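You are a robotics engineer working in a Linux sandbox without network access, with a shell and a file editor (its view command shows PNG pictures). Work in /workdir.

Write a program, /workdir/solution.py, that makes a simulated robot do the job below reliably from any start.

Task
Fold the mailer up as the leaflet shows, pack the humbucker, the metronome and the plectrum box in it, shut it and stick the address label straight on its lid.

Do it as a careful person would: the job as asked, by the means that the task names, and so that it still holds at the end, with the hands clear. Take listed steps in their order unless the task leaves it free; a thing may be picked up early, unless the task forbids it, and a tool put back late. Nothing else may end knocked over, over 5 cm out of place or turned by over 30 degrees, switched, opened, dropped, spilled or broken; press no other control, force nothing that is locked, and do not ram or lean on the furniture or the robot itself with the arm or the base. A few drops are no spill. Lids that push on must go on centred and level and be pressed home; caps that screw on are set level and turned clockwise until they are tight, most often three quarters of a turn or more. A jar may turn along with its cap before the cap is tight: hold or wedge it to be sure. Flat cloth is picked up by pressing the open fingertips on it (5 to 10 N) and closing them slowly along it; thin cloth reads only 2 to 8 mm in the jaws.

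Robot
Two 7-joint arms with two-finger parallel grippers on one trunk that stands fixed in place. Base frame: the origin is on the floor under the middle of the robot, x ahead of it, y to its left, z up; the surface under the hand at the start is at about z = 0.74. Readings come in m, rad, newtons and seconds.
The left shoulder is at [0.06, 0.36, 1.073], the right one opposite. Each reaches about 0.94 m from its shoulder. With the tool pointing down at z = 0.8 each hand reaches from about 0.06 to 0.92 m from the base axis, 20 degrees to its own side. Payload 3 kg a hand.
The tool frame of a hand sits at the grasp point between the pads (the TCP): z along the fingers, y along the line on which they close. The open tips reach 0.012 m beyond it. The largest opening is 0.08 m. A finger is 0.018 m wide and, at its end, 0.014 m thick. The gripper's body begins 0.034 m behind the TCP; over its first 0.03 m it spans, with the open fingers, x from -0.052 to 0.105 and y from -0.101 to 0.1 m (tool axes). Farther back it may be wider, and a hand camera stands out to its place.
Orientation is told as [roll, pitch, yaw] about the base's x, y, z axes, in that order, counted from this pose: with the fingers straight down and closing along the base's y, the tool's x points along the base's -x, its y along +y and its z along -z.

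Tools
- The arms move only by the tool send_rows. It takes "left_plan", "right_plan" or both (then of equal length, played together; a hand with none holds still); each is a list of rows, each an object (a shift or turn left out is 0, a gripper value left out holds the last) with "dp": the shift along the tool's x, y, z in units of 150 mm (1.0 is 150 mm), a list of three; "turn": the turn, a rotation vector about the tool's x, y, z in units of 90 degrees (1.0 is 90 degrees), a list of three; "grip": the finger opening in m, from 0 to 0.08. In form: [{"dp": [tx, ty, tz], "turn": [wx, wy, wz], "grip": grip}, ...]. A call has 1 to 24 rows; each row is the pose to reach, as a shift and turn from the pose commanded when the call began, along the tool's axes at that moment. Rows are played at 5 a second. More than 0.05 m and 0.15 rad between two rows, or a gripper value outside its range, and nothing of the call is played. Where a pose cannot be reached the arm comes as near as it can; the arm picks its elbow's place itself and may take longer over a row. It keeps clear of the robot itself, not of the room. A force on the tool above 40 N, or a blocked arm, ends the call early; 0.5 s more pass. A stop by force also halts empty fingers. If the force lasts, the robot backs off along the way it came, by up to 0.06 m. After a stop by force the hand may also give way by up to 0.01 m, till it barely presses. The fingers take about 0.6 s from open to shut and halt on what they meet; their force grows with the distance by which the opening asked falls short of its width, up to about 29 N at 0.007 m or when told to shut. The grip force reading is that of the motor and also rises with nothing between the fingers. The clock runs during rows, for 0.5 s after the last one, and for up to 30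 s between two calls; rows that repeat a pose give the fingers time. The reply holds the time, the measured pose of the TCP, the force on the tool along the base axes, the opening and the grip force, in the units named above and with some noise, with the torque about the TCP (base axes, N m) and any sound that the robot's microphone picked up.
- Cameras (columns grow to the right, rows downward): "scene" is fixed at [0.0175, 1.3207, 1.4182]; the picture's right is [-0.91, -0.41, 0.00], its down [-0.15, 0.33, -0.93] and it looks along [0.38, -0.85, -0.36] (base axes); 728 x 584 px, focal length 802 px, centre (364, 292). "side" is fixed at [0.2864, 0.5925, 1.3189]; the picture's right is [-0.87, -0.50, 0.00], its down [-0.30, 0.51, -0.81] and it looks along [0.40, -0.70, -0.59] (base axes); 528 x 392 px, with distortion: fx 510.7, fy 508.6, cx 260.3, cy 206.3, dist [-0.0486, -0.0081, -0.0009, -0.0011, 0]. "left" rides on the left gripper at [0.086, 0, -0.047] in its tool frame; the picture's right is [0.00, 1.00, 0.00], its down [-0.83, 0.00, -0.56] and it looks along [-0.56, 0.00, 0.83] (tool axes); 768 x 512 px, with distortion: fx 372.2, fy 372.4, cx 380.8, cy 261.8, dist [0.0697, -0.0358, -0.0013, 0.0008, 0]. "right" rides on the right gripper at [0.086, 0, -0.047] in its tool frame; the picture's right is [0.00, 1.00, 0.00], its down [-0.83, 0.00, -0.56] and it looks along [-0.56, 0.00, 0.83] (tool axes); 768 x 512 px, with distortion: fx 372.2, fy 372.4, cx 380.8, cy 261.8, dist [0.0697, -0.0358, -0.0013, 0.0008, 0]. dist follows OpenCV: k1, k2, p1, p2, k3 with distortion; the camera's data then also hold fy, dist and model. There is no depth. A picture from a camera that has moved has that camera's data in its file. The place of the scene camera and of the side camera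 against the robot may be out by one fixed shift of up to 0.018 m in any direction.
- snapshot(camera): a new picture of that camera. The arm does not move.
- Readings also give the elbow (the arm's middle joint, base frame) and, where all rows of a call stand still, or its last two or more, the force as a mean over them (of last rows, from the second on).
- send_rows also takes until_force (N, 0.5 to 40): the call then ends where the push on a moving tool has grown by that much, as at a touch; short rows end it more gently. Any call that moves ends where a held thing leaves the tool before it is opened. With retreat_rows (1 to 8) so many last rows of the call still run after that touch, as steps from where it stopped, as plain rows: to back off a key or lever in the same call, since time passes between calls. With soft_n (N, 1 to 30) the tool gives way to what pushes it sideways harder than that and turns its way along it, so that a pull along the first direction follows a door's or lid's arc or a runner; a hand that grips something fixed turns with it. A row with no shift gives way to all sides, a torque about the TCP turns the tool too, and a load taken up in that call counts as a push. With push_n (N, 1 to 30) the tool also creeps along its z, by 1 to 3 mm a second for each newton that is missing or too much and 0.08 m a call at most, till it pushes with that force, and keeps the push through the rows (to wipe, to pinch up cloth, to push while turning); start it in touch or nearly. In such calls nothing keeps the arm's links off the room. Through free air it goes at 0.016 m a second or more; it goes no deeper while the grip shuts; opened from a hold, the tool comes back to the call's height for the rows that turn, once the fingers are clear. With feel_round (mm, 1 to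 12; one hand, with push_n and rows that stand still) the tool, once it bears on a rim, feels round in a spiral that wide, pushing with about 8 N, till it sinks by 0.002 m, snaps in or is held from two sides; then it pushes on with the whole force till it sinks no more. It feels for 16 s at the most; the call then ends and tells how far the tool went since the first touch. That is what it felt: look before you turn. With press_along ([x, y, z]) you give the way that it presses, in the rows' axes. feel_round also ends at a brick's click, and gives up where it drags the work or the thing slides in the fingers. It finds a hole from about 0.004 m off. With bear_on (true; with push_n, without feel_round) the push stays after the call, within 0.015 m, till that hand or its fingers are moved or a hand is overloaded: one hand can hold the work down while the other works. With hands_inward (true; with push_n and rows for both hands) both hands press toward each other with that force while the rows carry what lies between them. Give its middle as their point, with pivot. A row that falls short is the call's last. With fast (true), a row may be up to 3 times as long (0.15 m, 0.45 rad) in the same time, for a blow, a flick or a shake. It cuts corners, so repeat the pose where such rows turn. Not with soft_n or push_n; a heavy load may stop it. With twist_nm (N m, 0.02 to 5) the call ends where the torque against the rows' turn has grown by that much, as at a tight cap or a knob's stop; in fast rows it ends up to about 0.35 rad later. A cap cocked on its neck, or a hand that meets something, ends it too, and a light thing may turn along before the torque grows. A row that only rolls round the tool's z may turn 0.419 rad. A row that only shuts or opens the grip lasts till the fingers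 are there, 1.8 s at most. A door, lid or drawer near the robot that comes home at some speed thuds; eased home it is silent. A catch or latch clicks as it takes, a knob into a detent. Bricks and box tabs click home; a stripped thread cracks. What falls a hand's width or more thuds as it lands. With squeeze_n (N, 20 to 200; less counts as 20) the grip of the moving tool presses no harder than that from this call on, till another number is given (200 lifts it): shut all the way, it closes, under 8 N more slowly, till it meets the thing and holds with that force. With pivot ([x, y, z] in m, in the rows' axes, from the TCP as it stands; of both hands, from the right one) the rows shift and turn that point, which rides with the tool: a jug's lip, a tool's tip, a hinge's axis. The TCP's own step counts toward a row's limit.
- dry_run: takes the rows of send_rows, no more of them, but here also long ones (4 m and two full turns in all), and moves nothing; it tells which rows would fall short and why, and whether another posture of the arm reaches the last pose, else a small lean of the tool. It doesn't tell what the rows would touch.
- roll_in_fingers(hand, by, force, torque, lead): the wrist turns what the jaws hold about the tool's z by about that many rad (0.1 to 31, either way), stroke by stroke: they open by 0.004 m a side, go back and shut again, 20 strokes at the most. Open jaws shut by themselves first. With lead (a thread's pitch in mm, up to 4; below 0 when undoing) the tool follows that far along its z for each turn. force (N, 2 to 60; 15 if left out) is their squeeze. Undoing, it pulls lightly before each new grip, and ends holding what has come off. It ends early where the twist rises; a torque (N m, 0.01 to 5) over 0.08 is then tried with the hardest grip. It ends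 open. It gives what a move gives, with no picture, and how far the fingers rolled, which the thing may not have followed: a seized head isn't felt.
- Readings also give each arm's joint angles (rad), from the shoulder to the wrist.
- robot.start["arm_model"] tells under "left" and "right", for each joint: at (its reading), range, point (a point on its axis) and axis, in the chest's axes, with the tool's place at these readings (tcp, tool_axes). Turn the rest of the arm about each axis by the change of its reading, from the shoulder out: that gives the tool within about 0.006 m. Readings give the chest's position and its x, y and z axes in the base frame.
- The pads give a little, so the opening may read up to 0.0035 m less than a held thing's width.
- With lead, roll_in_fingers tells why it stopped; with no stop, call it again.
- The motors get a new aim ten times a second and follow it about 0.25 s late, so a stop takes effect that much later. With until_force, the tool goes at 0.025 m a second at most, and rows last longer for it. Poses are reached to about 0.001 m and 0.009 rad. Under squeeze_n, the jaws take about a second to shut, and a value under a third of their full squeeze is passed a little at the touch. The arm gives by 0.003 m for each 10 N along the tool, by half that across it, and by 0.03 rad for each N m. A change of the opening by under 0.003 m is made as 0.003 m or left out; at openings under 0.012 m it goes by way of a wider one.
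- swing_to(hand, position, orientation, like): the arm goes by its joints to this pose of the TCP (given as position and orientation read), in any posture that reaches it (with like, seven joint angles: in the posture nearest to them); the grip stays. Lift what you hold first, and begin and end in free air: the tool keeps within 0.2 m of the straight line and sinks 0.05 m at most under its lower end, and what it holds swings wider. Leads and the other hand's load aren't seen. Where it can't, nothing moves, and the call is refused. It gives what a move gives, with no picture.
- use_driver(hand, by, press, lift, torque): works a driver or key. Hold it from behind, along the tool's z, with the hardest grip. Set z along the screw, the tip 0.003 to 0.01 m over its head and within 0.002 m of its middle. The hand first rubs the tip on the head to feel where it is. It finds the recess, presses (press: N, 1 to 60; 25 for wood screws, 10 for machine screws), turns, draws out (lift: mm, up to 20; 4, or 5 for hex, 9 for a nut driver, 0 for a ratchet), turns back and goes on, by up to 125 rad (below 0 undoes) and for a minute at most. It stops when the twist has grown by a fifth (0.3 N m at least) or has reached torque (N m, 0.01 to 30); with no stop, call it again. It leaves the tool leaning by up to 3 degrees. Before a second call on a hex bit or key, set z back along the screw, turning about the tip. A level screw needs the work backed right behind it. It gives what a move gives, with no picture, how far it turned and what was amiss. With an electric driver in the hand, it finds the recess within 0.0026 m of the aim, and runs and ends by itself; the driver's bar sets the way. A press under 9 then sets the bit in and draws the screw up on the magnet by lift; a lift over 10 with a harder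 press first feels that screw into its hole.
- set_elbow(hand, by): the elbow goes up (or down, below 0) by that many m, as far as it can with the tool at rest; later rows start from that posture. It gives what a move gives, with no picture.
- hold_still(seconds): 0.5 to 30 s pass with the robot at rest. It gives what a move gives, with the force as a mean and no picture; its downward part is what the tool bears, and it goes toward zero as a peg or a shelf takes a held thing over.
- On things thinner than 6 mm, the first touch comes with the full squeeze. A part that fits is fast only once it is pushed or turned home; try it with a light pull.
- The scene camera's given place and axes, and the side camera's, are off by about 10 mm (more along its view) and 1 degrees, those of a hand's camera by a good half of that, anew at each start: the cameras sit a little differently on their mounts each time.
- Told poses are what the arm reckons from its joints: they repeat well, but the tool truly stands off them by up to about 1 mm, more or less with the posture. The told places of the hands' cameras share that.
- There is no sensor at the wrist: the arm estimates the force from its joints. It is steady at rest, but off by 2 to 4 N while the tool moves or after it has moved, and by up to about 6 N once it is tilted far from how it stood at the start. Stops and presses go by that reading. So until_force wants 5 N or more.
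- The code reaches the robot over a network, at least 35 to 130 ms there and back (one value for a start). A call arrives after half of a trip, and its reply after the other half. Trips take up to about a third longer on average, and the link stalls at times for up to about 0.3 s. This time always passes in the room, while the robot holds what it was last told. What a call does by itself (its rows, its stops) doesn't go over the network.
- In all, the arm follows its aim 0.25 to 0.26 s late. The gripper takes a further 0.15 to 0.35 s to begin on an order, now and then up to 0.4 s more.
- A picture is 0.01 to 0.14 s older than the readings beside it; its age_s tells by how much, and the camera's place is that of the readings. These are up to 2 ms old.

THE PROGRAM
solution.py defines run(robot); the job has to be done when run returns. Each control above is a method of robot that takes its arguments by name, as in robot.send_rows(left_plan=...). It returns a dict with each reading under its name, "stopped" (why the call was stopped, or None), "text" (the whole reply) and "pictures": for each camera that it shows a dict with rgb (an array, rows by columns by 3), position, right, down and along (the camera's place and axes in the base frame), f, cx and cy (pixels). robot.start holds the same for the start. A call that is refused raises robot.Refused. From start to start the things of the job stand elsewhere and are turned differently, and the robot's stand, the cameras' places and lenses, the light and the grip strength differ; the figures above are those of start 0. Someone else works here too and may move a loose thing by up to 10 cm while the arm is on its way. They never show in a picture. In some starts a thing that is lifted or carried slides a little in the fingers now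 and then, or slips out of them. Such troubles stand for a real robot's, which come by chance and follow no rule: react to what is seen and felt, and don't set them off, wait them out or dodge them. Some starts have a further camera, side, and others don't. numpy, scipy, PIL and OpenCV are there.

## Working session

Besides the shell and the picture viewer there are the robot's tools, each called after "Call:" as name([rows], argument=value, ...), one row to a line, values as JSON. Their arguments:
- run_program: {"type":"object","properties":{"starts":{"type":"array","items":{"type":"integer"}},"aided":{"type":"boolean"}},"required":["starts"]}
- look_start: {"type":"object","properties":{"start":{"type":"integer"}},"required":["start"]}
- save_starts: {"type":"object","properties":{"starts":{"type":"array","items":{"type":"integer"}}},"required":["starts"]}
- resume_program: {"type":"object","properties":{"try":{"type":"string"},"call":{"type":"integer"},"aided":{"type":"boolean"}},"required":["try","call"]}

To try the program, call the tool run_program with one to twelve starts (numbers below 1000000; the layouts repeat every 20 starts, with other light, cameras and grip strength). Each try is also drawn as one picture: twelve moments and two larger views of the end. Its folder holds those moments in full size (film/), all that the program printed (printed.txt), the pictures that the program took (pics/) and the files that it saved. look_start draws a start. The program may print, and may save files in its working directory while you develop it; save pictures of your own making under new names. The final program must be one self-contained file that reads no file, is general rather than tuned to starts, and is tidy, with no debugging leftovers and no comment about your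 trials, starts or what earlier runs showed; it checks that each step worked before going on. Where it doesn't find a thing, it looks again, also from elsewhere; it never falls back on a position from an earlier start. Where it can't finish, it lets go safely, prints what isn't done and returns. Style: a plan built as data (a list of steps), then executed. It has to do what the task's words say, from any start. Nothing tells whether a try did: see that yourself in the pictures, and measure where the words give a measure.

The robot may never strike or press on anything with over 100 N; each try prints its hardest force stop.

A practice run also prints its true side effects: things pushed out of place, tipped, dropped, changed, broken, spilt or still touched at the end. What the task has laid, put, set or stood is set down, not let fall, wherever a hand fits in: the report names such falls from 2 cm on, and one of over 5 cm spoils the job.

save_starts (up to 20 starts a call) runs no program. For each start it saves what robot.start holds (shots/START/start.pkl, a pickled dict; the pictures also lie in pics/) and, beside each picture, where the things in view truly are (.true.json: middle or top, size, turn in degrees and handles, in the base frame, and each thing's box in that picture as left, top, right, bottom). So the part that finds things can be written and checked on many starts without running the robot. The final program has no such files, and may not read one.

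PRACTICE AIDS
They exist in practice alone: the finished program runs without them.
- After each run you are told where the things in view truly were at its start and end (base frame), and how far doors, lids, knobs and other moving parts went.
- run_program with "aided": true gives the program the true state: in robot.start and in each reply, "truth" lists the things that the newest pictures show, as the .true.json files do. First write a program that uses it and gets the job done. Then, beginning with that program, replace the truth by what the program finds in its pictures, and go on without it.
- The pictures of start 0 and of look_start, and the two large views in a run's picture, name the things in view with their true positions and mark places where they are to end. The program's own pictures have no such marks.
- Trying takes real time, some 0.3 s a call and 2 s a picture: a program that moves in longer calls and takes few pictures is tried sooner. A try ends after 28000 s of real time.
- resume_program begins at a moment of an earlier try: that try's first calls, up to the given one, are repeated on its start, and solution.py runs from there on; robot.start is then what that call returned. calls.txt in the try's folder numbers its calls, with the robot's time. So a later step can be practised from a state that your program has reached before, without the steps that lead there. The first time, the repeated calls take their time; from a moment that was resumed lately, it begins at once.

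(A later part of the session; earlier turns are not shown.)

```bash
cd /workdir; ls; ls dev sim runs | head -150; tail -5 runs/043_start1/calls.txt; wc -l dev/base.py dev/steps.py
```

```text
dev
dump.py
last.sh
pics
runs
shots
sim
solution.py
start0
v
dev:
base.py
camutil.py
e1.py
e10.py
e11.py
e12.py
e13.py
e14.py
e15.py
e16.py
e17.py
e18.py
e19.py
e2.py
e20.py
e21.py
e22.py
e23.py
e24.py
e25.py
e26.py
e27.py
e3.py
e4.py
e5.py
e6.py
e7.py
e8.py
e9.py
geomfit.py
mont.py
r1.py
roll_old.py
steps.py

runs:
002_start1
003_start1
004_start1
005_start1
006_start1
007_start1
008_start1
009_start1
010_start1
011_start1
012_start8
013_start1
014_start1
015_start1
016_start1
017_start1
018_start1
019_start1
020_start1
021_start1
022_start1
023_start1
024_start1
025_start1
026_start1
027_start1
028_start1
029_start1
030_start1
031_start1
032_start1
033_start1
034_start1
035_start1
036_start1
037_start1
038_start1
039_start1
040_start1
041_start1
042_start1
043_start1

sim:
kin.py
kp.py
lsim.py
t0.py
t1.py
t10.py
t11.py
t12.py
t13.py
t2.py
t3.py
t4.py
t5.py
t6.py
t7.py
t8.py
t9.py
230 346.2 s send_rows
231 346.9 s send_rows
232 348.9 s send_rows
233 350.0 s send_rows
234 350.1 s snapshot
  177 dev/base.py
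  199 dev/steps.py
  376 total
```

```bash
cd /workdir; cat dev/base.py
```

```text
import re, math, os, pickle, time
import numpy as np, cv2
from scipy.spatial.transform import Rotation as Rot, Slerp

DOWN = np.diag([-1.0, 1.0, -1.0])
d2r = math.radians
def rx(a): return Rot.from_rotvec([d2r(a),0,0]).as_matrix()
def ry(a): return Rot.from_rotvec([0,d2r(a),0]).as_matrix()
def rz(a): return Rot.from_rotvec([0,0,d2r(a)]).as_matrix()
def rpy2R(o): return Rot.from_euler('xyz', o).as_matrix() @ DOWN
def R2rpy(R): return Rot.from_matrix(R @ DOWN).as_euler('xyz')
def rotvec(R): return Rot.from_matrix(R).as_rotvec()
def V(*a): return np.array(a,float)
np.set_printoptions(precision=4,suppress=True,linewidth=200)
HANDS=('left','right')

def split(R,h):
    """lean vector and heading of the tool, the heading within the wrist's range"""
    z=-R[:,2]; ax=V(-z[1],z[0],0); n=np.linalg.norm(ax); t=ax/n*math.atan2(n,z[2]) if n>1e-9 else ax
    Y=Rot.from_rotvec(-t).as_matrix()@R@DOWN; k=1 if h=='right' else -1
    return np.append(t,k*((k*math.atan2(Y[1,0],Y[0,0])+2.2)%(2*math.pi)-2.2))
def join(x): return Rot.from_rotvec(x[:3]).as_matrix()@rz(math.degrees(x[3]))@DOWN
class Bot:
    def __init__(s,robot):
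        s.robot=robot; s.r=robot.start; s.cmd={}; s.T={}; s.clicks=0
        s.note(robot.start)
        for h in HANDS: s.sync(h)
    def note(s,r):
        if 'left_position' in r: s.r=r
        s.fresh=set()
        for t in r.get('truth',[]) or []:
            s.T[t['name']]=t; s.fresh.add(t['name'])
        return r
    def pose(s,h): return np.array(s.r[h+'_position']), rpy2R(s.r[h+'_orientation'])
    def force(s,h): return np.array(s.r[h+'_ft_force'])
    def sync(s,h): s.cmd[h]=s.pose(h)
    def swing(s,h,p,R,g=None,fam=None):
        k=1 if h=='right' else -1; az=math.atan2(k*p[1]+0.36,p[0]-0.06)
        q7=float(az-k*split(R,h)[3]); fam=fam or ('B' if R[0,2]>0.25 else 'N')
        kw={'like':{'B':[az-0.6,0.4,0.6,2.6,-1.9,0.55,q7+1.9],'N':[az+0.3,0.4,-0.3,2.3,0.0,0.8,q7],'C':[az+.9,.5,-.7,2.4,1.7,.4,q7-1.7]}[fam]}
        s.note(s.robot.swing_to(hand=h,position=[float(x) for x in p],orientation=[float(x) for x in R2rpy(R)],**kw))
        s.wait(0.5); s.sync(h); s.to(h,p,R,g); s.where(h)
    def fine(s,h,p,R=None,**kw):
        s.to(h,p,R,**kw); p,R=s.cmd[h]; s.sync(h); return s.to(h,p,R)
    def move(s,step=0.03,astep=0.12,grip=None,**kw):
        """left=[(p,R[,grip])...], right=[...]"""
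        paths={h:kw.pop(h) for h in HANDS if h in kw}
        n=max(len(p) for p in paths.values())
        rows={h:[] for h in paths}
        cur={h:s.cmd[h] for h in paths}
        for i in range(n):
            tg={h:paths[h][min(i,len(paths[h])-1)] for h in paths}
            k=1
            for h in paths:
                k=max(k,math.ceil(np.linalg.norm(tg[h][0]-cur[h][0])/step-1e-6),math.ceil(max(np.linalg.norm(split(tg[h][1],h)-split(cur[h][1],h)),np.linalg.norm(rotvec(cur[h][1].T@tg[h][1])))/astep-1e-6))
            for h in paths:
                w0=split(cur[h][1],h); w=split(tg[h][1],h)-w0
                for j in range(1,k+1):
                    rows[h].append((cur[h][0]+(tg[h][0]-cur[h][0])*j/k,join(w0+w*j/k),tg[h][2] if len(tg[h])>2 else None))
                cur[h]=tg[h][:2]
        N=len(next(iter(rows.values())))
        a=-24
        while a+24<N:
            a+=24; plans={}
            for h in rows:
                p0,R0=s.cmd[h]; pl=[]
                for p,R,g in rows[h][a:a+24]:
                    d={'dp':[float(x) for x in R0.T@(p-p0)/0.15],'turn':[float(x) for x in rotvec(R0.T@R)/(math.pi/2)]}
                    if g is not None: d['grip']=float(g)
                    pl.append(d)
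                plans[h+'_plan']=pl
            r=s.note(s.robot.send_rows(**plans,**kw))
            extra=[l for l in r['text'].split('\n') if l and not l.startswith(('left_','right_','chest','time','left joints allow','right joints allow','truth','stops so far')) and 'as much as was asked' not in l]
            if extra: print('   >>',extra)
            if 'click' in r['text']: s.clicks+=1
            if r['stopped'] and 'left the tool' in r['stopped']:
                for h in HANDS:
                    rows.setdefault(h,[s.cmd[h]+(None,)]*N); s.sync(h)
                a+=int(re.search(r'row (\d+)',r['text']).group(1))-1-24; continue
            for h in rows: s.cmd[h]=rows[h][a:a+24][-1][:2]
            if 'out of reach' in r['text'] and getattr(s,'lenient',0): [s.where(h) for h in HANDS]
            elif 'out of reach' in r['text'] or (r['stopped'] and 'until_force' not in kw and 'twist_nm' not in kw):
                for h in HANDS: s.where(h)
                s.snap('scene'); s.show('abort'); pad(); raise SystemExit
            if r['stopped'] or 'push_n' in kw or 'soft_n' in kw:
                for h in rows: s.sync(h)
                if r['stopped']: return r
        return r
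    def to(s,h,p=None,R=None,g=None,**kw):
        p=s.cmd[h][0] if p is None else np.array(p,float); R=s.cmd[h][1] if R is None else R
        return s.move(**{h:[(p,R) if g is None else (p,R,g)]},**kw)
    def by(s,h,d,**kw): return s.to(h,s.cmd[h][0]+np.array(d),**kw)
    def lift(s,h,dz=0.03):
        s.by(h,[0,0,dz]); s.wait(0.5); s.sync(h)
    def grip(s,h,g,**kw): return s.to(h,g=g,**kw)
    def snap(s,c):
        r=s.note(s.robot.snapshot(camera=c)); return r['pictures'][c]
    def wait(s,t): return s.note(s.robot.hold_still(seconds=t))
    def show(s,tag=''):
        a=' '.join(f"{''.join(w[0] for w in n.split()[1:]).upper()}={t['now']:.0f}" for n,t in sorted(s.T.items()) if 'now' in t and n in s.fresh and abs(t['now'])>=1.5)
        m=s.T.get('mailer',{})
        print(f"[{s.r['time']:.1f}] {tag}: {a} | {m.get('centre')} {m.get('yaw')} t{m.get('tilt')} | FL {s.r['left_ft_force']} FR {s.r['right_ft_force']}")
    def where(s,h):
        print('   ',h,s.r[h+'_position'],np.round(np.degrees(s.r[h+'_orientation']),1),'cmd err',np.round((s.pose(h)[0]-s.cmd[h][0])*1000,1),'w',s.r[h+'_gripper_width'],'q',s.r[h+'_joint angles'])

def truth_frame(b):
    """mailer frame from the truth list"""
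    m=b.T['mailer']; O=np.array(m['centre']); yaw=m['yaw']
    best=[]
    for n,(u,v) in {'mailer left inner wall':(-158,0),'mailer right inner wall':(158,0),'mailer left wall top':(-151.1,0),'mailer right wall top':(151.1,0),'mailer left outer wall':(-98.3,0),'mailer right outer wall':(98.3,0)}.items():
        if n in b.fresh and 'pivot' in b.T[n]:
            d=np.array(b.T[n]['pivot'])-O
            if np.hypot(*d[:2])>0.08:
                a=math.degrees(math.atan2(d[1],d[0]))+(180 if u<0 else 0)
                best.append((a-yaw+180)%360-180)
    if best: yaw+=float(np.clip(np.mean(best),-0.5,0.5))
    O[2]=0.74
    return O,rz(yaw)
def pad():
    if 'lsim' not in globals(): print('\n'*2+' '*3000)

class Frame:
    """mailer frame, mm"""
    def __init__(s,O,M): s.O=np.array(O,float); s.M=M
    def W(s,u,v,z): return s.O+s.M@V(u,v,z)/1000
    def loc(s,p): return s.M.T@(np.array(p)-s.O)*1000
    def R(s,cam,lean=0,to=0):
        """camera side towards angle cam (deg from +u), hand's top leaning by lean towards angle to"""
        ax=rz(to+90)@V(1,0,0)
        return s.M@Rot.from_rotvec(ax*d2r(lean)).as_matrix()@rz(cam+180)@DOWN
    def at(s,pt,R,off=(0,0,12)):
        """tcp pose that puts the tool point off (mm) at pt"""
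        return (s.W(*pt)-R@V(*off)/1000,R)
def press(b,h,F,pt,R,g,n=25):
    b.to(h,*F.at((pt[0],pt[1],90),R),g=g)
    b.fine(h,*F.at((pt[0],pt[1],pt[2]+6),R))
    b.to(h,*F.at((pt[0],pt[1],pt[2]-6),R),until_force=6,step=0.001)
    b.to(h,push_n=n,bear_on=True); b.wait(1)
def ang(b,*names):
    return ' '.join(f"{n}={b.T['mailer '+n]['now']:.0f}" for n in names if 'mailer '+n in b.fresh)
def rep(b,F,h,off,tag):
    p,Rm=b.pose(h); print('    pt',F.loc(p+Rm@V(*off)/1000).round(1),'w',b.r[h+'_gripper_width'],end=' '); b.show(tag)
def ysign(F,R,d):
    """sign of tool y that points along d (mailer frame)"""
    return float(np.sign((F.M.T@R)[:,1]@V(*d)))
def touch(b,h,F,pt,R,off,g=None):
    b.to(h,*F.at((pt[0],pt[1],70),R,off),g=g)
    b.fine(h,*F.at((pt[0],pt[1],6),R,off))
    b.to(h,*F.at((pt[0],pt[1],-5),R,off),until_force=6,step=0.001)
    p,Rm=b.pose(h); z=F.loc(p+Rm@V(*off)/1000)[2]; print('   touch z',round(z,2),b.force(h))
    b.fine(h,*F.at((pt[0],pt[1],z+3),R,off))
    return z
def hold(b,h,F,pt,R,g,deep=7,off=(0,0,12)):
    """position-controlled press; pt z is the surface under the tool point"""
    b.to(h,*F.at((pt[0],pt[1],pt[2]+70),R,off),g=g)
    b.to(h,*F.at((pt[0],pt[1],pt[2]+4),R,off))
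    b.to(h,*F.at((pt[0],pt[1],pt[2]-deep),R,off),step=0.002)
def sweep(theta,L,lean,d,half=1.4):
    """fingertip corner (outward, up) that holds a flap of length L at angle theta"""
    a,l=d2r(theta),d2r(lean); p=V(math.cos(a),math.sin(a)); n=V(math.sin(a),-math.cos(a))
    q=L*p+half*n+d*V(-math.sin(l),-math.cos(l)) if theta<90-lean else (L-d)*p+half*n
    return q[0],q[1]+1.4
def angles(b,tag,cams=('scene',)):
    for c in cams: b.snap(c)
    b.show(tag)
def dry(b,**paths):
    plans={}
    for h,pl in paths.items():
        p0,R0=b.cmd[h]
        plans[h+'_plan']=[{'dp':[float(x) for x in R0.T@(p-p0)/0.15],'turn':[float(x) for x in rotvec(R0.T@R)/(math.pi/2)]} for p,R in pl]
    try: r=b.robot.dry_run(**plans)
    except b.robot.Refused as e: return 'REFUSED '+str(e)
    return r['text']
def run(robot):
    try: run_(robot)
    except SystemExit: pass
    pad()
```

```bash
cd /workdir; cat dev/steps.py | head -420
```

```text
def cs(a): return V(math.cos(d2r(a)),math.sin(d2r(a)))
def blend(table,x):
    t=np.array(table,float); return [np.interp(x,t[:,0],c) for c in t[:,1:].T]
class Side:
    """box frame as seen from one of its ends: u counts towards that end"""
    def __init__(s,F,sign): s.F=F; s.s=sign; s.hand='right' if sign>0 else 'left'; s.other='left' if sign>0 else 'right'
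    def R(s,cam,lean=0,to=0): return s.F.R(cam,lean,to) if s.s>0 else s.F.R(180-cam,lean,180-to)
    def at(s,pt,cam,lean=0,to=0,y=0,x=0,g=None,back=0):
        p=s.F.at((s.s*pt[0],pt[1],pt[2]),s.R(cam,lean,to),(x,s.s*y,12+back))
        return p if g is None else p+(g/1000,)
def swivel(pose,c,w):
    Q=Rot.from_rotvec(w).as_matrix(); return (c+Q@(pose[0]-c),Q@pose[1])+tuple(pose[2:])
def pinch_pose(S,wall=90,g=None,back=0,h=31,down=0):
    p=S.at((-63,-51.5,1.4+h-down),180,22,180,g=g,back=back)
    return swivel(p,S.F.W(0,-51.5,1.4),S.F.M[:,0]*d2r(90-wall))
def front_ear(b,S,top=148,dwell=3):
    def at(a,off=0,z=27):
        d=cs(a); n=V(d[1],-d[0]); c=V(95,-51.5)+31*d+n*(1.4+off+7*abs(n[0])+9*abs(n[1]))
        return S.at((*c,z),-90,y=47,g=80)
    b.move(**{S.hand:[at(0,8,90),at(0,8)]+[at(a) for a in np.linspace(0,top,10)]})
    b.wait(dwell); b.show('front ear top')
    b.move(**{S.hand:[at(a) for a in np.linspace(top,75,4)[1:]]+[at(75,6,90)]}); b.show('front ear')
BACK_EAR=[(0,0,36,0,80,40,26,14),(30,-15,36,6,80,38,26,12),(55,-45,30,19,60,37,28,10),(75,-75,24,22,25,36,29,8),(100,-90,24,20,10,36,29,8),(150,-90,24,21,10,36,29,10)]
def back_ear(b,S,wall=80,top=145,dwell=6,draw=None):
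    up=V(0,*cs(wall)); inn=V(0,*cs(wall+90))
    def at(a,d=(0,0,0),back=0):
        cam,lu,lv,g,r,h,off=blend(BACK_EAR,a); c,s=cs(a)
        return S.at(V(95,51.5,1.4)+(V(c,0,0)+inn*s)*r+up*h+(V(s,0,0)-inn*c)*off+d,cam,math.hypot(lu,lv),math.degrees(math.atan2(-lv,lu)),y=g/2+7,g=g,back=back)
    b.swing(S.hand,*at(0,(35,0,90))); b.move(**{S.hand:[at(0,(35,10,0)),at(0,(0,10,0))]}); draw and draw('be0')
    for a0,a1 in((0,45),(45,100),(100,top)):
        b.move(**{S.hand:[at(a) for a in np.linspace(a0,a1,4)[1:]]}); draw and draw(f'be{a1}'); b.show(f'back ear {a1}'); b.where(S.hand)
    b.wait(dwell); b.show('back ear top')
    b.move(**{S.hand:[at(100),at(85),at(85,(15,0,0)),at(85,(15,0,0),70)]}); b.show('back ear')
    b.swing(S.hand,*S.at((200,-20,130),-90,10,0,g=0))
ROLL=[(209,16,26,0),(198,27,32,0),(182,41,39,0),(165,56,45,0),(147,69,48,10),(130,77,50,45),(116,76,50,60),(100,74,50,55),(84,74,47,48),(71,74,45,42),(62,60,25,42),(63,45,10,38),(70,30,0,30),(80,22,0,20)]
def roll_pose(S,u,z,lean,g,du=0,dz=0):
    """u, z: the pad's edge of the inner fingertip"""
    return S.at((u+du,np.interp(lean,(5,25),(-20,-28)),z+dz),-90,lean,0,y=g/2,g=g)
def roll(b,S,draw=None,far=212,tip=6,wall=85):
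    F=S.F; held=pinch_pose(S); pivot=F.W(-S.s*far,0,0); path=[roll_pose(S,*r) for r in ROLL]
    tipped=swivel(pinch_pose(S,wall),pivot,-S.s*F.M[:,1]*d2r(tip))
    b.move(**{S.other:[tipped],S.hand:[roll_pose(S,*ROLL[0],25,80)]}); b.show('tipped')
    b.move(**{S.hand:[roll_pose(S,*ROLL[0],25)]}); draw and draw('under')
    b.move(**{S.other:[tipped,held,pinch_pose(S,down=5)],S.hand:[path[0],path[1],path[1]]},step=0.008); b.show('lifted'); draw and draw('lifted')
    for k in range(2,len(path)):
        b.move(**{S.hand:[path[k]]},step=0.012); b.show(f'fold {k}'); draw and draw(f'f{k}')
def astride(S,z,g,lean=0,du=0):
    """fingers either side of the double wall, the outer one on its face; z is the height of the palm"""
    pose=S.at((99.7-max(g,9.7)/2+du,-20,z-46),-90,g=g)
    return swivel(pose,S.F.W(S.s*95,0,35),-S.s*S.F.M[:,1]*d2r(lean))
def seat(b,S,say=None):
    b.move(**{S.hand:[roll_pose(S,u,z,0,105-u) for u,z in((72,22),(68,15),(76,16),(80,18),(84,20),(88,22),(91,23))]},step=0.003); b.show('pushed out')
    b.move(**{S.hand:[astride(S,69,11),astride(S,55,11),astride(S,52,11)]},step=0.003); b.show('palm')
    return b.clicks
def square_up(b,S,wall=82,say=None):
    T=Side(S.F,-S.s); H=S.other
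    def go(*a,**k):
        r=b.move(**{S.hand:[astride(S,*a,**k)]*2},step=0.003); b.show(f'astride {a}'); say and say()
        return 'click' in r['text']
    go(63,16); go(56,16); unpinch(b,S)
    b.move(**{H:[lid_at(T,(150,150,190)),lid_pose(T,62,110),lid_pose(T,62,40),lid_pose(T,76,40)]}); b.show('behind'); say and say()
    b.move(**{H:[lid_pose(T,100,40)]},step=0.01); b.show('pushed'); say and say()
    go(56,0); go(52,0,lean=2)
    b.move(**{H:[lid_pose(T,76,40),lid_pose(T,76,110),station(T)]}); b.show('lid free'); say and say()
    pinch(b,S,wall,down=2,end=92); say and say()
    return go(51,12) or go(51,0) or go(50,12)
def unpinch(b,S):
    b.move(**{S.other:[pinch_pose(S)]}); b.grip(S.other,0.03)
    b.move(**{S.other:[pinch_pose(S,80,g=30),pinch_pose(S,80,g=30,back=90)]}); b.swing(S.other,*station(Side(S.F,-S.s)))
def leave(b,S,F2):
    b.move(**{S.hand:[astride(S,60,12),astride(S,60,30,du=8),astride(S,150,30,du=8)]}); b.swing(S.hand,*station(Side(F2,S.s))); b.show('left it')
def slide(b,S,F2):
    b.move(**{S.other:[pinch_pose(S,down=-1),pinch_pose(Side(F2,S.s),down=-1),pinch_pose(Side(F2,S.s))]},step=0.015); b.show('slid')

def bear(b,hand,at,force=28,high=70,drag=(0,0,0)):
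    """at(z) is the pose that is z above touch"""
    low=at(-5); low=(low[0]+V(*drag)/1000,)+low[1:]
    b.move(**{hand:[at(high),at(4)]}); b.move(**{hand:[at(0),low]},step=0.003)
    b.move(**{hand:[low]*3},push_n=force,bear_on=True,press_along=[float(x) for x in low[1].T@V(0,0,-1)]); b.cmd[hand]=low[:2]
def unbear(b,hand,at,high=70):
    b.move(**{hand:[at(20)]}); b.wait(0.5); b.sync(hand); b.move(**{hand:[at(high)]})
def base_hold(S): return lambda z: S.at((-52,-4,2.8+z),-90,22,90,x=-9,g=78)
def flap_hold(S): return lambda z: S.at((-183,0,2.8+z),180,10,180,x=9,g=68)
def wall_pose(S,a,lean=28,d=14,extra=0):
    o,z=sweep(a,53,lean,d); p=S.at((30,-51.5-o-extra,z),90,lean,-90,x=9,y=-47,g=80); return p
def wall_hover(S): return S.at((35,-118,40),90,28,-90,x=9,y=-47,g=80)
def wall_side(S): return S.at((85,-100,90),90,28,-90,x=9,y=-47,g=80)
def wall_turn(S):
    p,R,g=S.at((160,-90,130),90,28,-90,x=9,y=-47,g=80); p[0]=max(p[0],0.38); return p,R,g
def station(S,cam=0):
    p,R=S.at((190,0,150),cam); p[0]=max(p[0],0.40); return p,R,0.08
def lid_at(S,pt): return S.at(pt,-80,55,10,y=-40,g=80)
def lid_pose(S,a,u=64,r=170): return lid_at(S,(u,*(V(51.5,1.4)+r*cs(a)+13*cs(a-90))))
def lever_pose(S,z): return S.at((-50,-96,2.8+z),-90,x=-9,g=30)
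def raise_back(b,S,top=64,edge=75,draw=None):
    b.move(**{S.other:[lever_pose(S,60),lever_pose(S,4)],S.hand:[lid_at(S,(140,140,170)),lid_at(S,(108,218,130))]})
    b.move(**{S.other:[lever_pose(S,-(96-edge)*math.tan(d2r(15))-1.5)]},step=0.002); angles(b,'lever'); print(b.T.get('mailer tuck flap',{}).get('centre'))
    b.move(**{S.hand:[lid_at(S,(108,218,34)),lid_at(S,(62,218,34)),lid_pose(S,17)]}); draw and draw('under')
    b.move(**{S.other:[lever_pose(S,0),lever_pose(S,3),lever_pose(S,50)]}); b.show('propped')
    bear(b,S.other,base_hold(S),drag=(-2,0,0),high=55); b.show('held'); b.where(S.other)
    b.move(**{S.hand:[lid_pose(S,a) for a in np.linspace(19,top+8,7)[1:]]}); angles(b,'bw top'); draw and draw('bw')
    b.move(**{S.hand:[lid_pose(S,a) for a in(50,35,22)]+[lid_pose(S,22,104),lid_at(S,(150,180,170)),station(S)]}); b.show('bw')
def crease_front(b,S,dwell=10,draw=None):
    b.swing(S.hand,*wall_turn(S)); b.move(**{S.hand:[wall_side(S),wall_hover(S),wall_pose(S,-4,extra=14)]})
    b.move(**{S.hand:[wall_pose(S,a) for a in np.linspace(-4,143,16)]}); b.wait(dwell); b.show('fw top'); b.where(S.hand); b.where(S.other); draw and draw('fw2')
    b.move(**{S.hand:[wall_pose(S,a) for a in np.linspace(143,68,5)[1:]]+[wall_pose(S,68,extra=25),wall_hover(S),wall_side(S),wall_turn(S)]}); b.show('fw')
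    b.swing(S.hand,*station(S))
def crease_back(b,S,dwell=25,draw=None):
    b.move(**{S.hand:[lid_at(S,(130,180,170)),lid_pose(S,20,104),lid_pose(S,20),lid_pose(S,29)]})
    unbear(b,S.other,base_hold(S)); b.show('let go')
    bear(b,S.other,flap_hold(S)); b.show('held')
    b.move(**{S.hand:[lid_pose(S,a) for a in np.linspace(29,152,15)[1:]]}); b.wait(dwell); angles(b,'bw top'); draw and draw('bw2')
    b.move(**{S.hand:[lid_pose(S,a) for a in np.linspace(152,78,9)[1:]]+[lid_pose(S,78,104),station(S)]}); angles(b,'bw')
    unbear(b,S.other,flap_hold(S),90); angles(b,'free')

def cage_poses(x,y,yaw,z,gap=1.5):
    G=Frame(V(x,y,0.74),rz(yaw)); R=G.R(-90)
    return dict(left=G.at((-156.2-gap,61.8+gap,z),R)+(0,),right=G.at((156.2+gap,-61.8-gap,z),R)+(0,))
def cage(b,P,Q):
    def go(*poses,**kw): b.move(left=[p['left'] for p in poses],right=[p['right'] for p in poses],**kw)
    go(cage_poses(*P,60,6)); go(cage_poses(*P,5,6)); go(cage_poses(*P,0.7,6),cage_poses(*P,0.7),step=0.003)
    go(*[cage_poses(*(np.array(P)*(1-t)+np.array(Q)*t),0.7) for t in np.linspace(0,1,6)[1:]],step=0.008)
    go(cage_poses(*Q,0.7,5),cage_poses(*Q,70,5)); angles(b,'caged')
def pinch(b,S,wall=80,down=5,end=90):
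    b.swing(S.other,*pinch_pose(S,wall,g=30,back=90),fam='C')
    b.move(**{S.other:[pinch_pose(S,wall,g=30,back=40),pinch_pose(S,wall,g=30,back=2)]})
    b.grip(S.other,0); b.show('pinched'); b.where(S.other)
    b.move(**{S.other:[pinch_pose(S,end),pinch_pose(S,end,down=down)]}); b.show('upright'); b.where(S.other)
def grasp_R(h,yaw):
    """tool down, closing across a thing whose long side points along yaw"""
    k=1 if h=='right' else -1; return rz(k*((k*yaw+60)%180-60))@DOWN
def shift_item(b,h,name,x,y,yaw):
    t=b.T[name]; p=V(*t['centre'][:2],0.757); R=grasp_R(h,t['yaw']); q=V(x,y,0.757); Q=grasp_R(h,yaw); up=V(0,0,0.03)
    b.move(**{h:[(V(*b.cmd[h][0][:2],0.97),b.cmd[h][1]),(V(*p[:2],0.97),R,0.07),(p+2*up,R),(p,R)]},step=0.045); b.grip(h,0); b.where(h)
    b.move(**{h:[(p+up,R),(q+up,Q),(q+V(0,0,.001),Q)]}); b.grip(h,0.06); b.move(**{h:[(V(x,y,0.97),Q)]},step=0.045)

def pack_item(b,F,name,u):
    h='left'; t=b.T[name]; R=grasp_R(h,t['yaw']); off=9 if name=='humbucker' else 8
    p=V(*t['centre'][:2],0.761)+R[:,0]*off/1000; up=V(0,0,0.07); at=lambda v,z:F.at((u,v,z),F.R(-90))
    b.move(left=[(V(*b.cmd[h][0][:2],0.93),b.cmd[h][1]),(V(*p[:2],0.93),R,0.06),(p+up/2,R),(p,R)],step=0.045); b.grip(h,0); b.where(h)
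    b.move(left=[(p+up,R),F.at((-190,-30,79),F.R(-90)),at(-30,79),at(-5,72),at(-5,25)]); b.move(left=[at(-5,12.2)],step=0.004); b.show('set '+name)
    b.grip(h,b.r['left_gripper_width']+0.006); b.move(left=[at(-5,30),at(-30,79),F.at((-190,-30,110),F.R(-90))])
def spread(b,F):
    at=lambda v,z,g:F.at((0,v,z),F.R(-90))+(g/1000,)
    b.move(left=[at(-30,90,0),at(-3,40,0),at(-3,13,0)]); b.move(left=[at(-3,13,g) for g in(12,24,36,48,48,42)]); b.move(left=[at(-3,40,42),at(-30,79,42),F.at((-190,-30,110),F.R(-90))]); b.show('spread')
def tuck_hold(S,v=50,g=None,back=0,down=0):
    return S.at((4,v,172-down),180,28,180,g=g,back=back)
def hold_tuck(b,S):
    H=S.other
    b.swing(H,*tuck_hold(S,43,50,70),fam='C'); b.move(**{H:[tuck_hold(S,45,50)]}); b.move(**{H:[tuck_hold(S,51.5,0)]*5}); b.show('tuck pinched'); b.where(H)
    low=tuck_hold(S,51.5,down=4); b.move(**{H:[low]},step=0.002); b.move(**{H:[low]*8},push_n=24,bear_on=True,press_along=[float(x) for x in low[1].T@V(0,0,-1)]); b.show('pressed')
def free_tuck(b,S):
    H=S.other; b.move(**{H:[tuck_hold(S,51.5)]}); b.move(**{H:[tuck_hold(S,47,40)]*3+[tuck_hold(S,47,40,70)]}); b.swing(H,*station(Side(S.F,-S.s)))
WING=(-68,62,-24)
def wing_pose(S,a,gap=0,d=33,h=57):
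    R=S.R(*WING); e=cs(-a); n=V(-e[1],e[0],0); c=V(87+d*e[0],51.5+d*e[1],54.3+h)
    m=(S.F.M.T@R).T@(n*V(S.s,1,1)); reach=9*abs(m[0])+14*abs(m[1])+max(18*m[2],0)
    return S.at(c+n*(1.4+gap+reach),*WING,g=0)
def fold_wing(b,S,top=168,dwell=6,draw=None):
    b.swing(S.hand,*S.at((170,60,170),*WING,g=0),fam='C')
    b.move(**{S.hand:[wing_pose(S,0,12,45,90),wing_pose(S,0,12)]}); draw and draw('w0')
    for a0,a1 in((0,30),(30,60),(60,100),(100,top)):
        b.move(**{S.hand:[wing_pose(S,a) for a in np.linspace(a0,a1,5)[1:]]}); b.show(f'wing {a1}'); draw and draw(f'w{a1}')
    b.wait(dwell); b.show('wing top'); b.where(S.hand)
    b.move(**{S.hand:[wing_pose(S,a) for a in np.linspace(top,80,5)[1:]]+[wing_pose(S,80,20),wing_pose(S,80,40,h=110)]}); b.show('wing'); b.swing(S.hand,*station(S))
def lid_point(lam,r,out=0):
    """point r along the lid from its hinge and out above its mid plane, the lid closed by lam"""
    e=cs(90+lam); return V(51.5,54.3)+r*e+out*V(e[1],-e[0])
def fork(S,vz,lean,g,finger=0,u=0,back=0):
    """closing across the lid's edge; finger +1 aims the pad of the finger behind, -1 of the one in front"""
    return S.at((u,*vz),0,lean,-90,y=-finger*g/2,g=g,back=back)
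def on_tuck(T,s,out=0,lam=4): return lid_point(lam,99.7)+s*cs(90+T+lam)+out*cs(T+lam)
def fold_tuck(b,S,dwell=6,draw=None):
    H=S.hand; on=on_tuck
    b.swing(H,*fork(S,(-20,260),15,50,u=150),fam='B'); b.move(**{H:[fork(S,(42,240),0,50),fork(S,(45,157),0,50)]},step=0.045); b.move(**{H:[fork(S,(51,157),0,0)]*5}); b.show('tuck pinched'); b.where(H)
    b.move(**{H:[fork(S,on(T,1,0,min(T/3,8))-(0,3.5),T+min(T/3,8),0) for T in np.linspace(0,72,10)]}); b.wait(2); b.show('tuck turned'); draw and draw('t65'); b.where(H)
    b.move(**{H:[fork(S,on(T,1,0,l)-(0,3),T+l,0) for T,l in((60,7),(50,5.5),(40,4))]}); b.move(**{H:[fork(S,on(40,2),44,30)]*3+[fork(S,on(40,62),44,30)]}); b.show('tuck free')
    def tips(T,up=0): return fork(S,(on(T,46)+(-1,1.4) if T<86 else on(T,33,1.4)-(14,0))+(0,up),0,0)
    b.move(**{H:[tips(37,15)]}); draw and draw('t above'); b.move(**{H:[tips(37,-5)]},step=0.004); b.show('on edge')
    for a0,a1 in((37,86),(86,135)):
        b.move(**{H:[tips(T,-np.interp(T,(37,90),(5,1))) for T in np.linspace(a0,a1,7)[1:]]}); b.show(f'tuck {a1}'); draw and draw(f't{a1}')
    b.wait(1); b.move(**{H:[tips(110),tips(86),tips(70,10)]}); b.show('tuck half')
    def at(T,up=0):
        v,z=on(T,32,1.4,np.interp(T,(90,150),(4,0))); return fork(S,(v,z+up),0,np.interp(T,(140,165),(66,57))-v,-1)
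    b.move(**{H:[at(75,15)]*3}); b.move(**{H:[at(T) for T in np.linspace(75,165,10)]}); b.show('tuck 165'); draw and draw('t165')
    b.move(**{H:[fork(S,(50,122),0,0)]*4}); b.wait(dwell); b.show('tuck flat'); b.where(H)
def shut(b,S,draw=None):
    H=S.hand
    b.move(**{H:[fork(S,lid_point(a,66,-1.4),a,0) for a in np.linspace(0,45,7)]}); b.show('lid 45'); draw and draw('l45'); b.where(H)
    def at(lam,T,lean=25,s=24):
        B=lid_point(lam,99.7)+s*cs(90+lam+T)+1.4*cs(lam+T); y=cs(lean); n=cs(lam)
        g=(lid_point(lam,0,1.4)-B)@n/(y@n); return fork(S,B,lean,g,-1)
    b.move(**{H:[at(45,150,40),at(48,125,32),at(52,114)]},step=0.006); b.show('tuck out'); draw and draw('l52')
    for lam,T,s in((60,113,24),(66,112,22),(72,108,16)):
        b.move(**{H:[at(lam,T,25,s)]},step=0.005); b.show(f'lid {lam}'); draw and draw(f'l{lam}')
    b.where(H)
    for lam in(74,82,88,91):
        b.move(**{H:[fork(S,lid_point(lam,70,1.4),np.interp(lam,(74,88),(20,0)),60,1)]},step=0.005); b.show(f'lid {lam}')
    draw and draw('shut'); b.wait(3); b.show('held shut'); b.move(**{H:[fork(S,(-20,110),0,60,1)]},step=0.01); b.wait(3); b.show('let go')
```

```bash
cd /workdir; cat dev/e27.py; echo ------; cat dev/e25.py; echo -----; cat sim/t13.py; echo ----; cat runs/043_start1/printed.txt | cut -c1-250 | head -40; cat last.sh
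```

```text
def run_(robot):
    b=Bot(robot); F=Frame(V(.535,0.13,.74),rz(-90)); S=Side(F,1); b.lenient=1; b.cmd['left']=(b.cmd['left'][0]-V(0,0,0),b.cmd['left'][1])
    def go(u,z,lean=0):
        r=b.move(right=[roll_pose(S,u,z,lean,105-u)],step=0.003); b.show(f'{u} {z}')
    for a in ((72,22),(68,15),(76,16),(80,18),(84,20),(88,22),(91,23)): go(*a)
    for a in ((69,11),(60,11),(55,11),(52,11)):
        r=b.move(right=[astride(S,*a)]*2,step=0.003); b.show(f'astride {a}')
        if b.clicks: break
    angles(b,'seated')
------
def run_(robot):
    b=Bot(robot); b.lenient=1
    F=Frame(V(0.535,0.0205,0.74),rz(-89)); S=Side(F,-1); T=Side(F,1)
    p,R=b.cmd['left']; b.snap('scene'); b.snap('right')
    def say(tag,cams=()):
        angles(b,tag,cams); a=np.array(b.T['mailer left back ear']['axis']); print('      L',F.loc(b.pose('left')[0]).round(1),b.r['left_gripper_width'],'BW',round(math.degrees(math.atan2(abs(a[2]),a[0]*np.sign(a[2]))),1))
    def go(z,g,du=0):
        r=b.move(left=[(F.W(-99.7+max(g,9.7)/2+du,-20,z),R,g/1000)]*2,step=0.004)
        return 'click' in r['text']
    go(28,13)
    for i in range(8):
        go(20-i*.3,26); say('wide')
        if go(20-i*.3,0): break
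        say('shut')
        if go(20-i*.3,12): break
        say('eased')
    say('end')
-----
import sys,time; sys.path.insert(0,'/workdir/sim'); import lsim
exec(open('/workdir/dev/base.py').read()); exec(open('/workdir/dev/steps.py').read())
rest={'front wall':90,'back wall':89,'lid':6}
for n in('left','right'): rest.update({n+x:89.7 for x in(' front ear',' back ear',' outer wall',' wall top',' inner wall')})
Y=0.08
if 'wings' not in sys.argv: rest.update({'left lid wing':89,'right lid wing':89})
r=lsim.Robot((0.535,Y,-90),edge=0.45,rest=rest,feeder=(0.66,-0.33,-109),items={'humbucker':(.75,.249,180),'metronome':(.75,.169,0),'plectrum box':(.737,.342,141)}); F=Frame(V(.535,Y,.74),rz(-90)); b=Bot(r); t0=time.time()
for n,u in(('metronome',-58),('plectrum box',57),('humbucker',0)):
    a=r.m.joint(n).qposadr[0]; r.d.qpos[a:a+7]=[*F.W(u,4,14),1,0,0,0]
r.run(.3)
def show(tag):
    T=b.T; a=lambda n:round(T['mailer '+n]['now']); m=T['mailer']
    print(tag,'BW',a('back wall'),'L',a('lid'),'T',a('tuck flap'),'W',a('left lid wing'),a('right lid wing'),F.loc(m['centre']).round(1),m['yaw'],m['tilt'],b.force('left'),b.force('right'),{k:round(v) for k,v in r.last.items()} if tag in sys.argv else '')
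b.show=show; b.where=lambda h:None
try:
    for k in((-1,1) if 'wings' in sys.argv else ()):
        S=Side(F,k); b.swing(S.hand,*station(S)); hold_tuck(b,S)
        fold_wing(b,S,draw=r.draw if k>0 else None); free_tuck(b,S)
    S=Side(F,-1); b.to('right',[.45,-.25,1.0]); fold_tuck(b,S,draw=r.draw); shut(b,S,draw=r.draw)
except SystemExit: r.draw('abort')
print(time.time()-t0); r.sheet(cols=6)
----
[340.0] 72 22: BW=88 FW=90 LIW=89 LOW=90 LWT=90 RFE=89 RIW=54 RLW=7 ROW=89 RWT=98 | [0.537, 0.13, 0.742] -90.0 t0 | FL [-2.4, 3.6, 14.9] FR [-0.7, 0.7, 2.1]
[341.2] 68 15: BW=88 FW=90 LIW=89 LOW=90 LWT=90 RFE=89 RIW=55 RLW=7 ROW=89 RWT=98 | [0.537, 0.13, 0.742] -90.0 t0 | FL [-2.1, 4.0, 14.2] FR [0.5, 1.7, 2.7]
[342.1] 76 16: BW=88 FW=90 LIW=89 LOW=90 LWT=90 RFE=89 RIW=61 RLW=7 ROW=89 RWT=98 | [0.537, 0.13, 0.741] -90.0 t0 | FL [-2.2, 2.7, 14.8] FR [1.0, 3.7, 0.3]
[343.3] 80 18: BW=88 FW=90 LIW=89 LOW=90 LWT=90 RFE=89 RIW=62 RLW=7 ROW=89 RWT=98 | [0.536, 0.127, 0.741] -90.0 t0 | FL [-1.0, -1.3, 13.5] FR [-0.5, 5.7, -1.3]
[344.6] 84 20: BW=88 FW=90 LIW=89 LOW=90 LWT=90 RFE=89 RIW=72 RLW=7 ROW=89 RWT=90 | [0.536, 0.126, 0.742] -90.0 t0 | FL [-0.5, -3.6, 14.3] FR [-0.4, 5.7, 0.1]
   >> ['stopped in row 1 (right hand): the held thing left the tool; the commanded pose is now the measured one']
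[346.9] 88 22: BW=88 FW=90 LIW=89 LOW=90 LWT=90 RFE=89 RIW=99 RLW=7 ROW=90 RWT=80 | [0.536, 0.13, 0.742] -90.0 t0 | FL [-1.5, -0.5, 1.5] FR [0.0, -0.7, 0.5]
   >> ['heard: click']
[348.9] 91 23: BW=89 FW=90 LIW=89 LOW=90 LWT=90 RFE=89 RIW=99 RLW=7 ROW=90 RWT=80 | [0.536, 0.13, 0.742] -90.0 t0 | FL [-2.0, -1.3, 1.4] FR [1.2, 1.2, 0.4]
[350.0] astride (69, 11): BW=89 FW=90 LIW=89 LOW=90 LWT=90 RFE=90 RIW=98 RLW=7 ROW=90 RWT=81 | [0.536, 0.131, 0.741] -90.0 t0 | FL [-2.0, 1.8, 1.7] FR [1.6, -2.0, 0.6]
[350.0] seated: BW=89 FW=90 LIW=89 LOW=90 LWT=90 RFE=90 RIW=98 RLW=7 ROW=90 RWT=81 | [0.536, 0.131, 0.741] -90.0 t0 | FL [-2.0, 1.8, 1.7] FR [1.6, -2.0, 0.6]


                                                                                                                                                                                                                                                          
d=$(ls -d runs/* | sort -V | tail -1); echo $d; grep -v '^ *$' $d/printed.txt | cut -c1-${1:-220}
```

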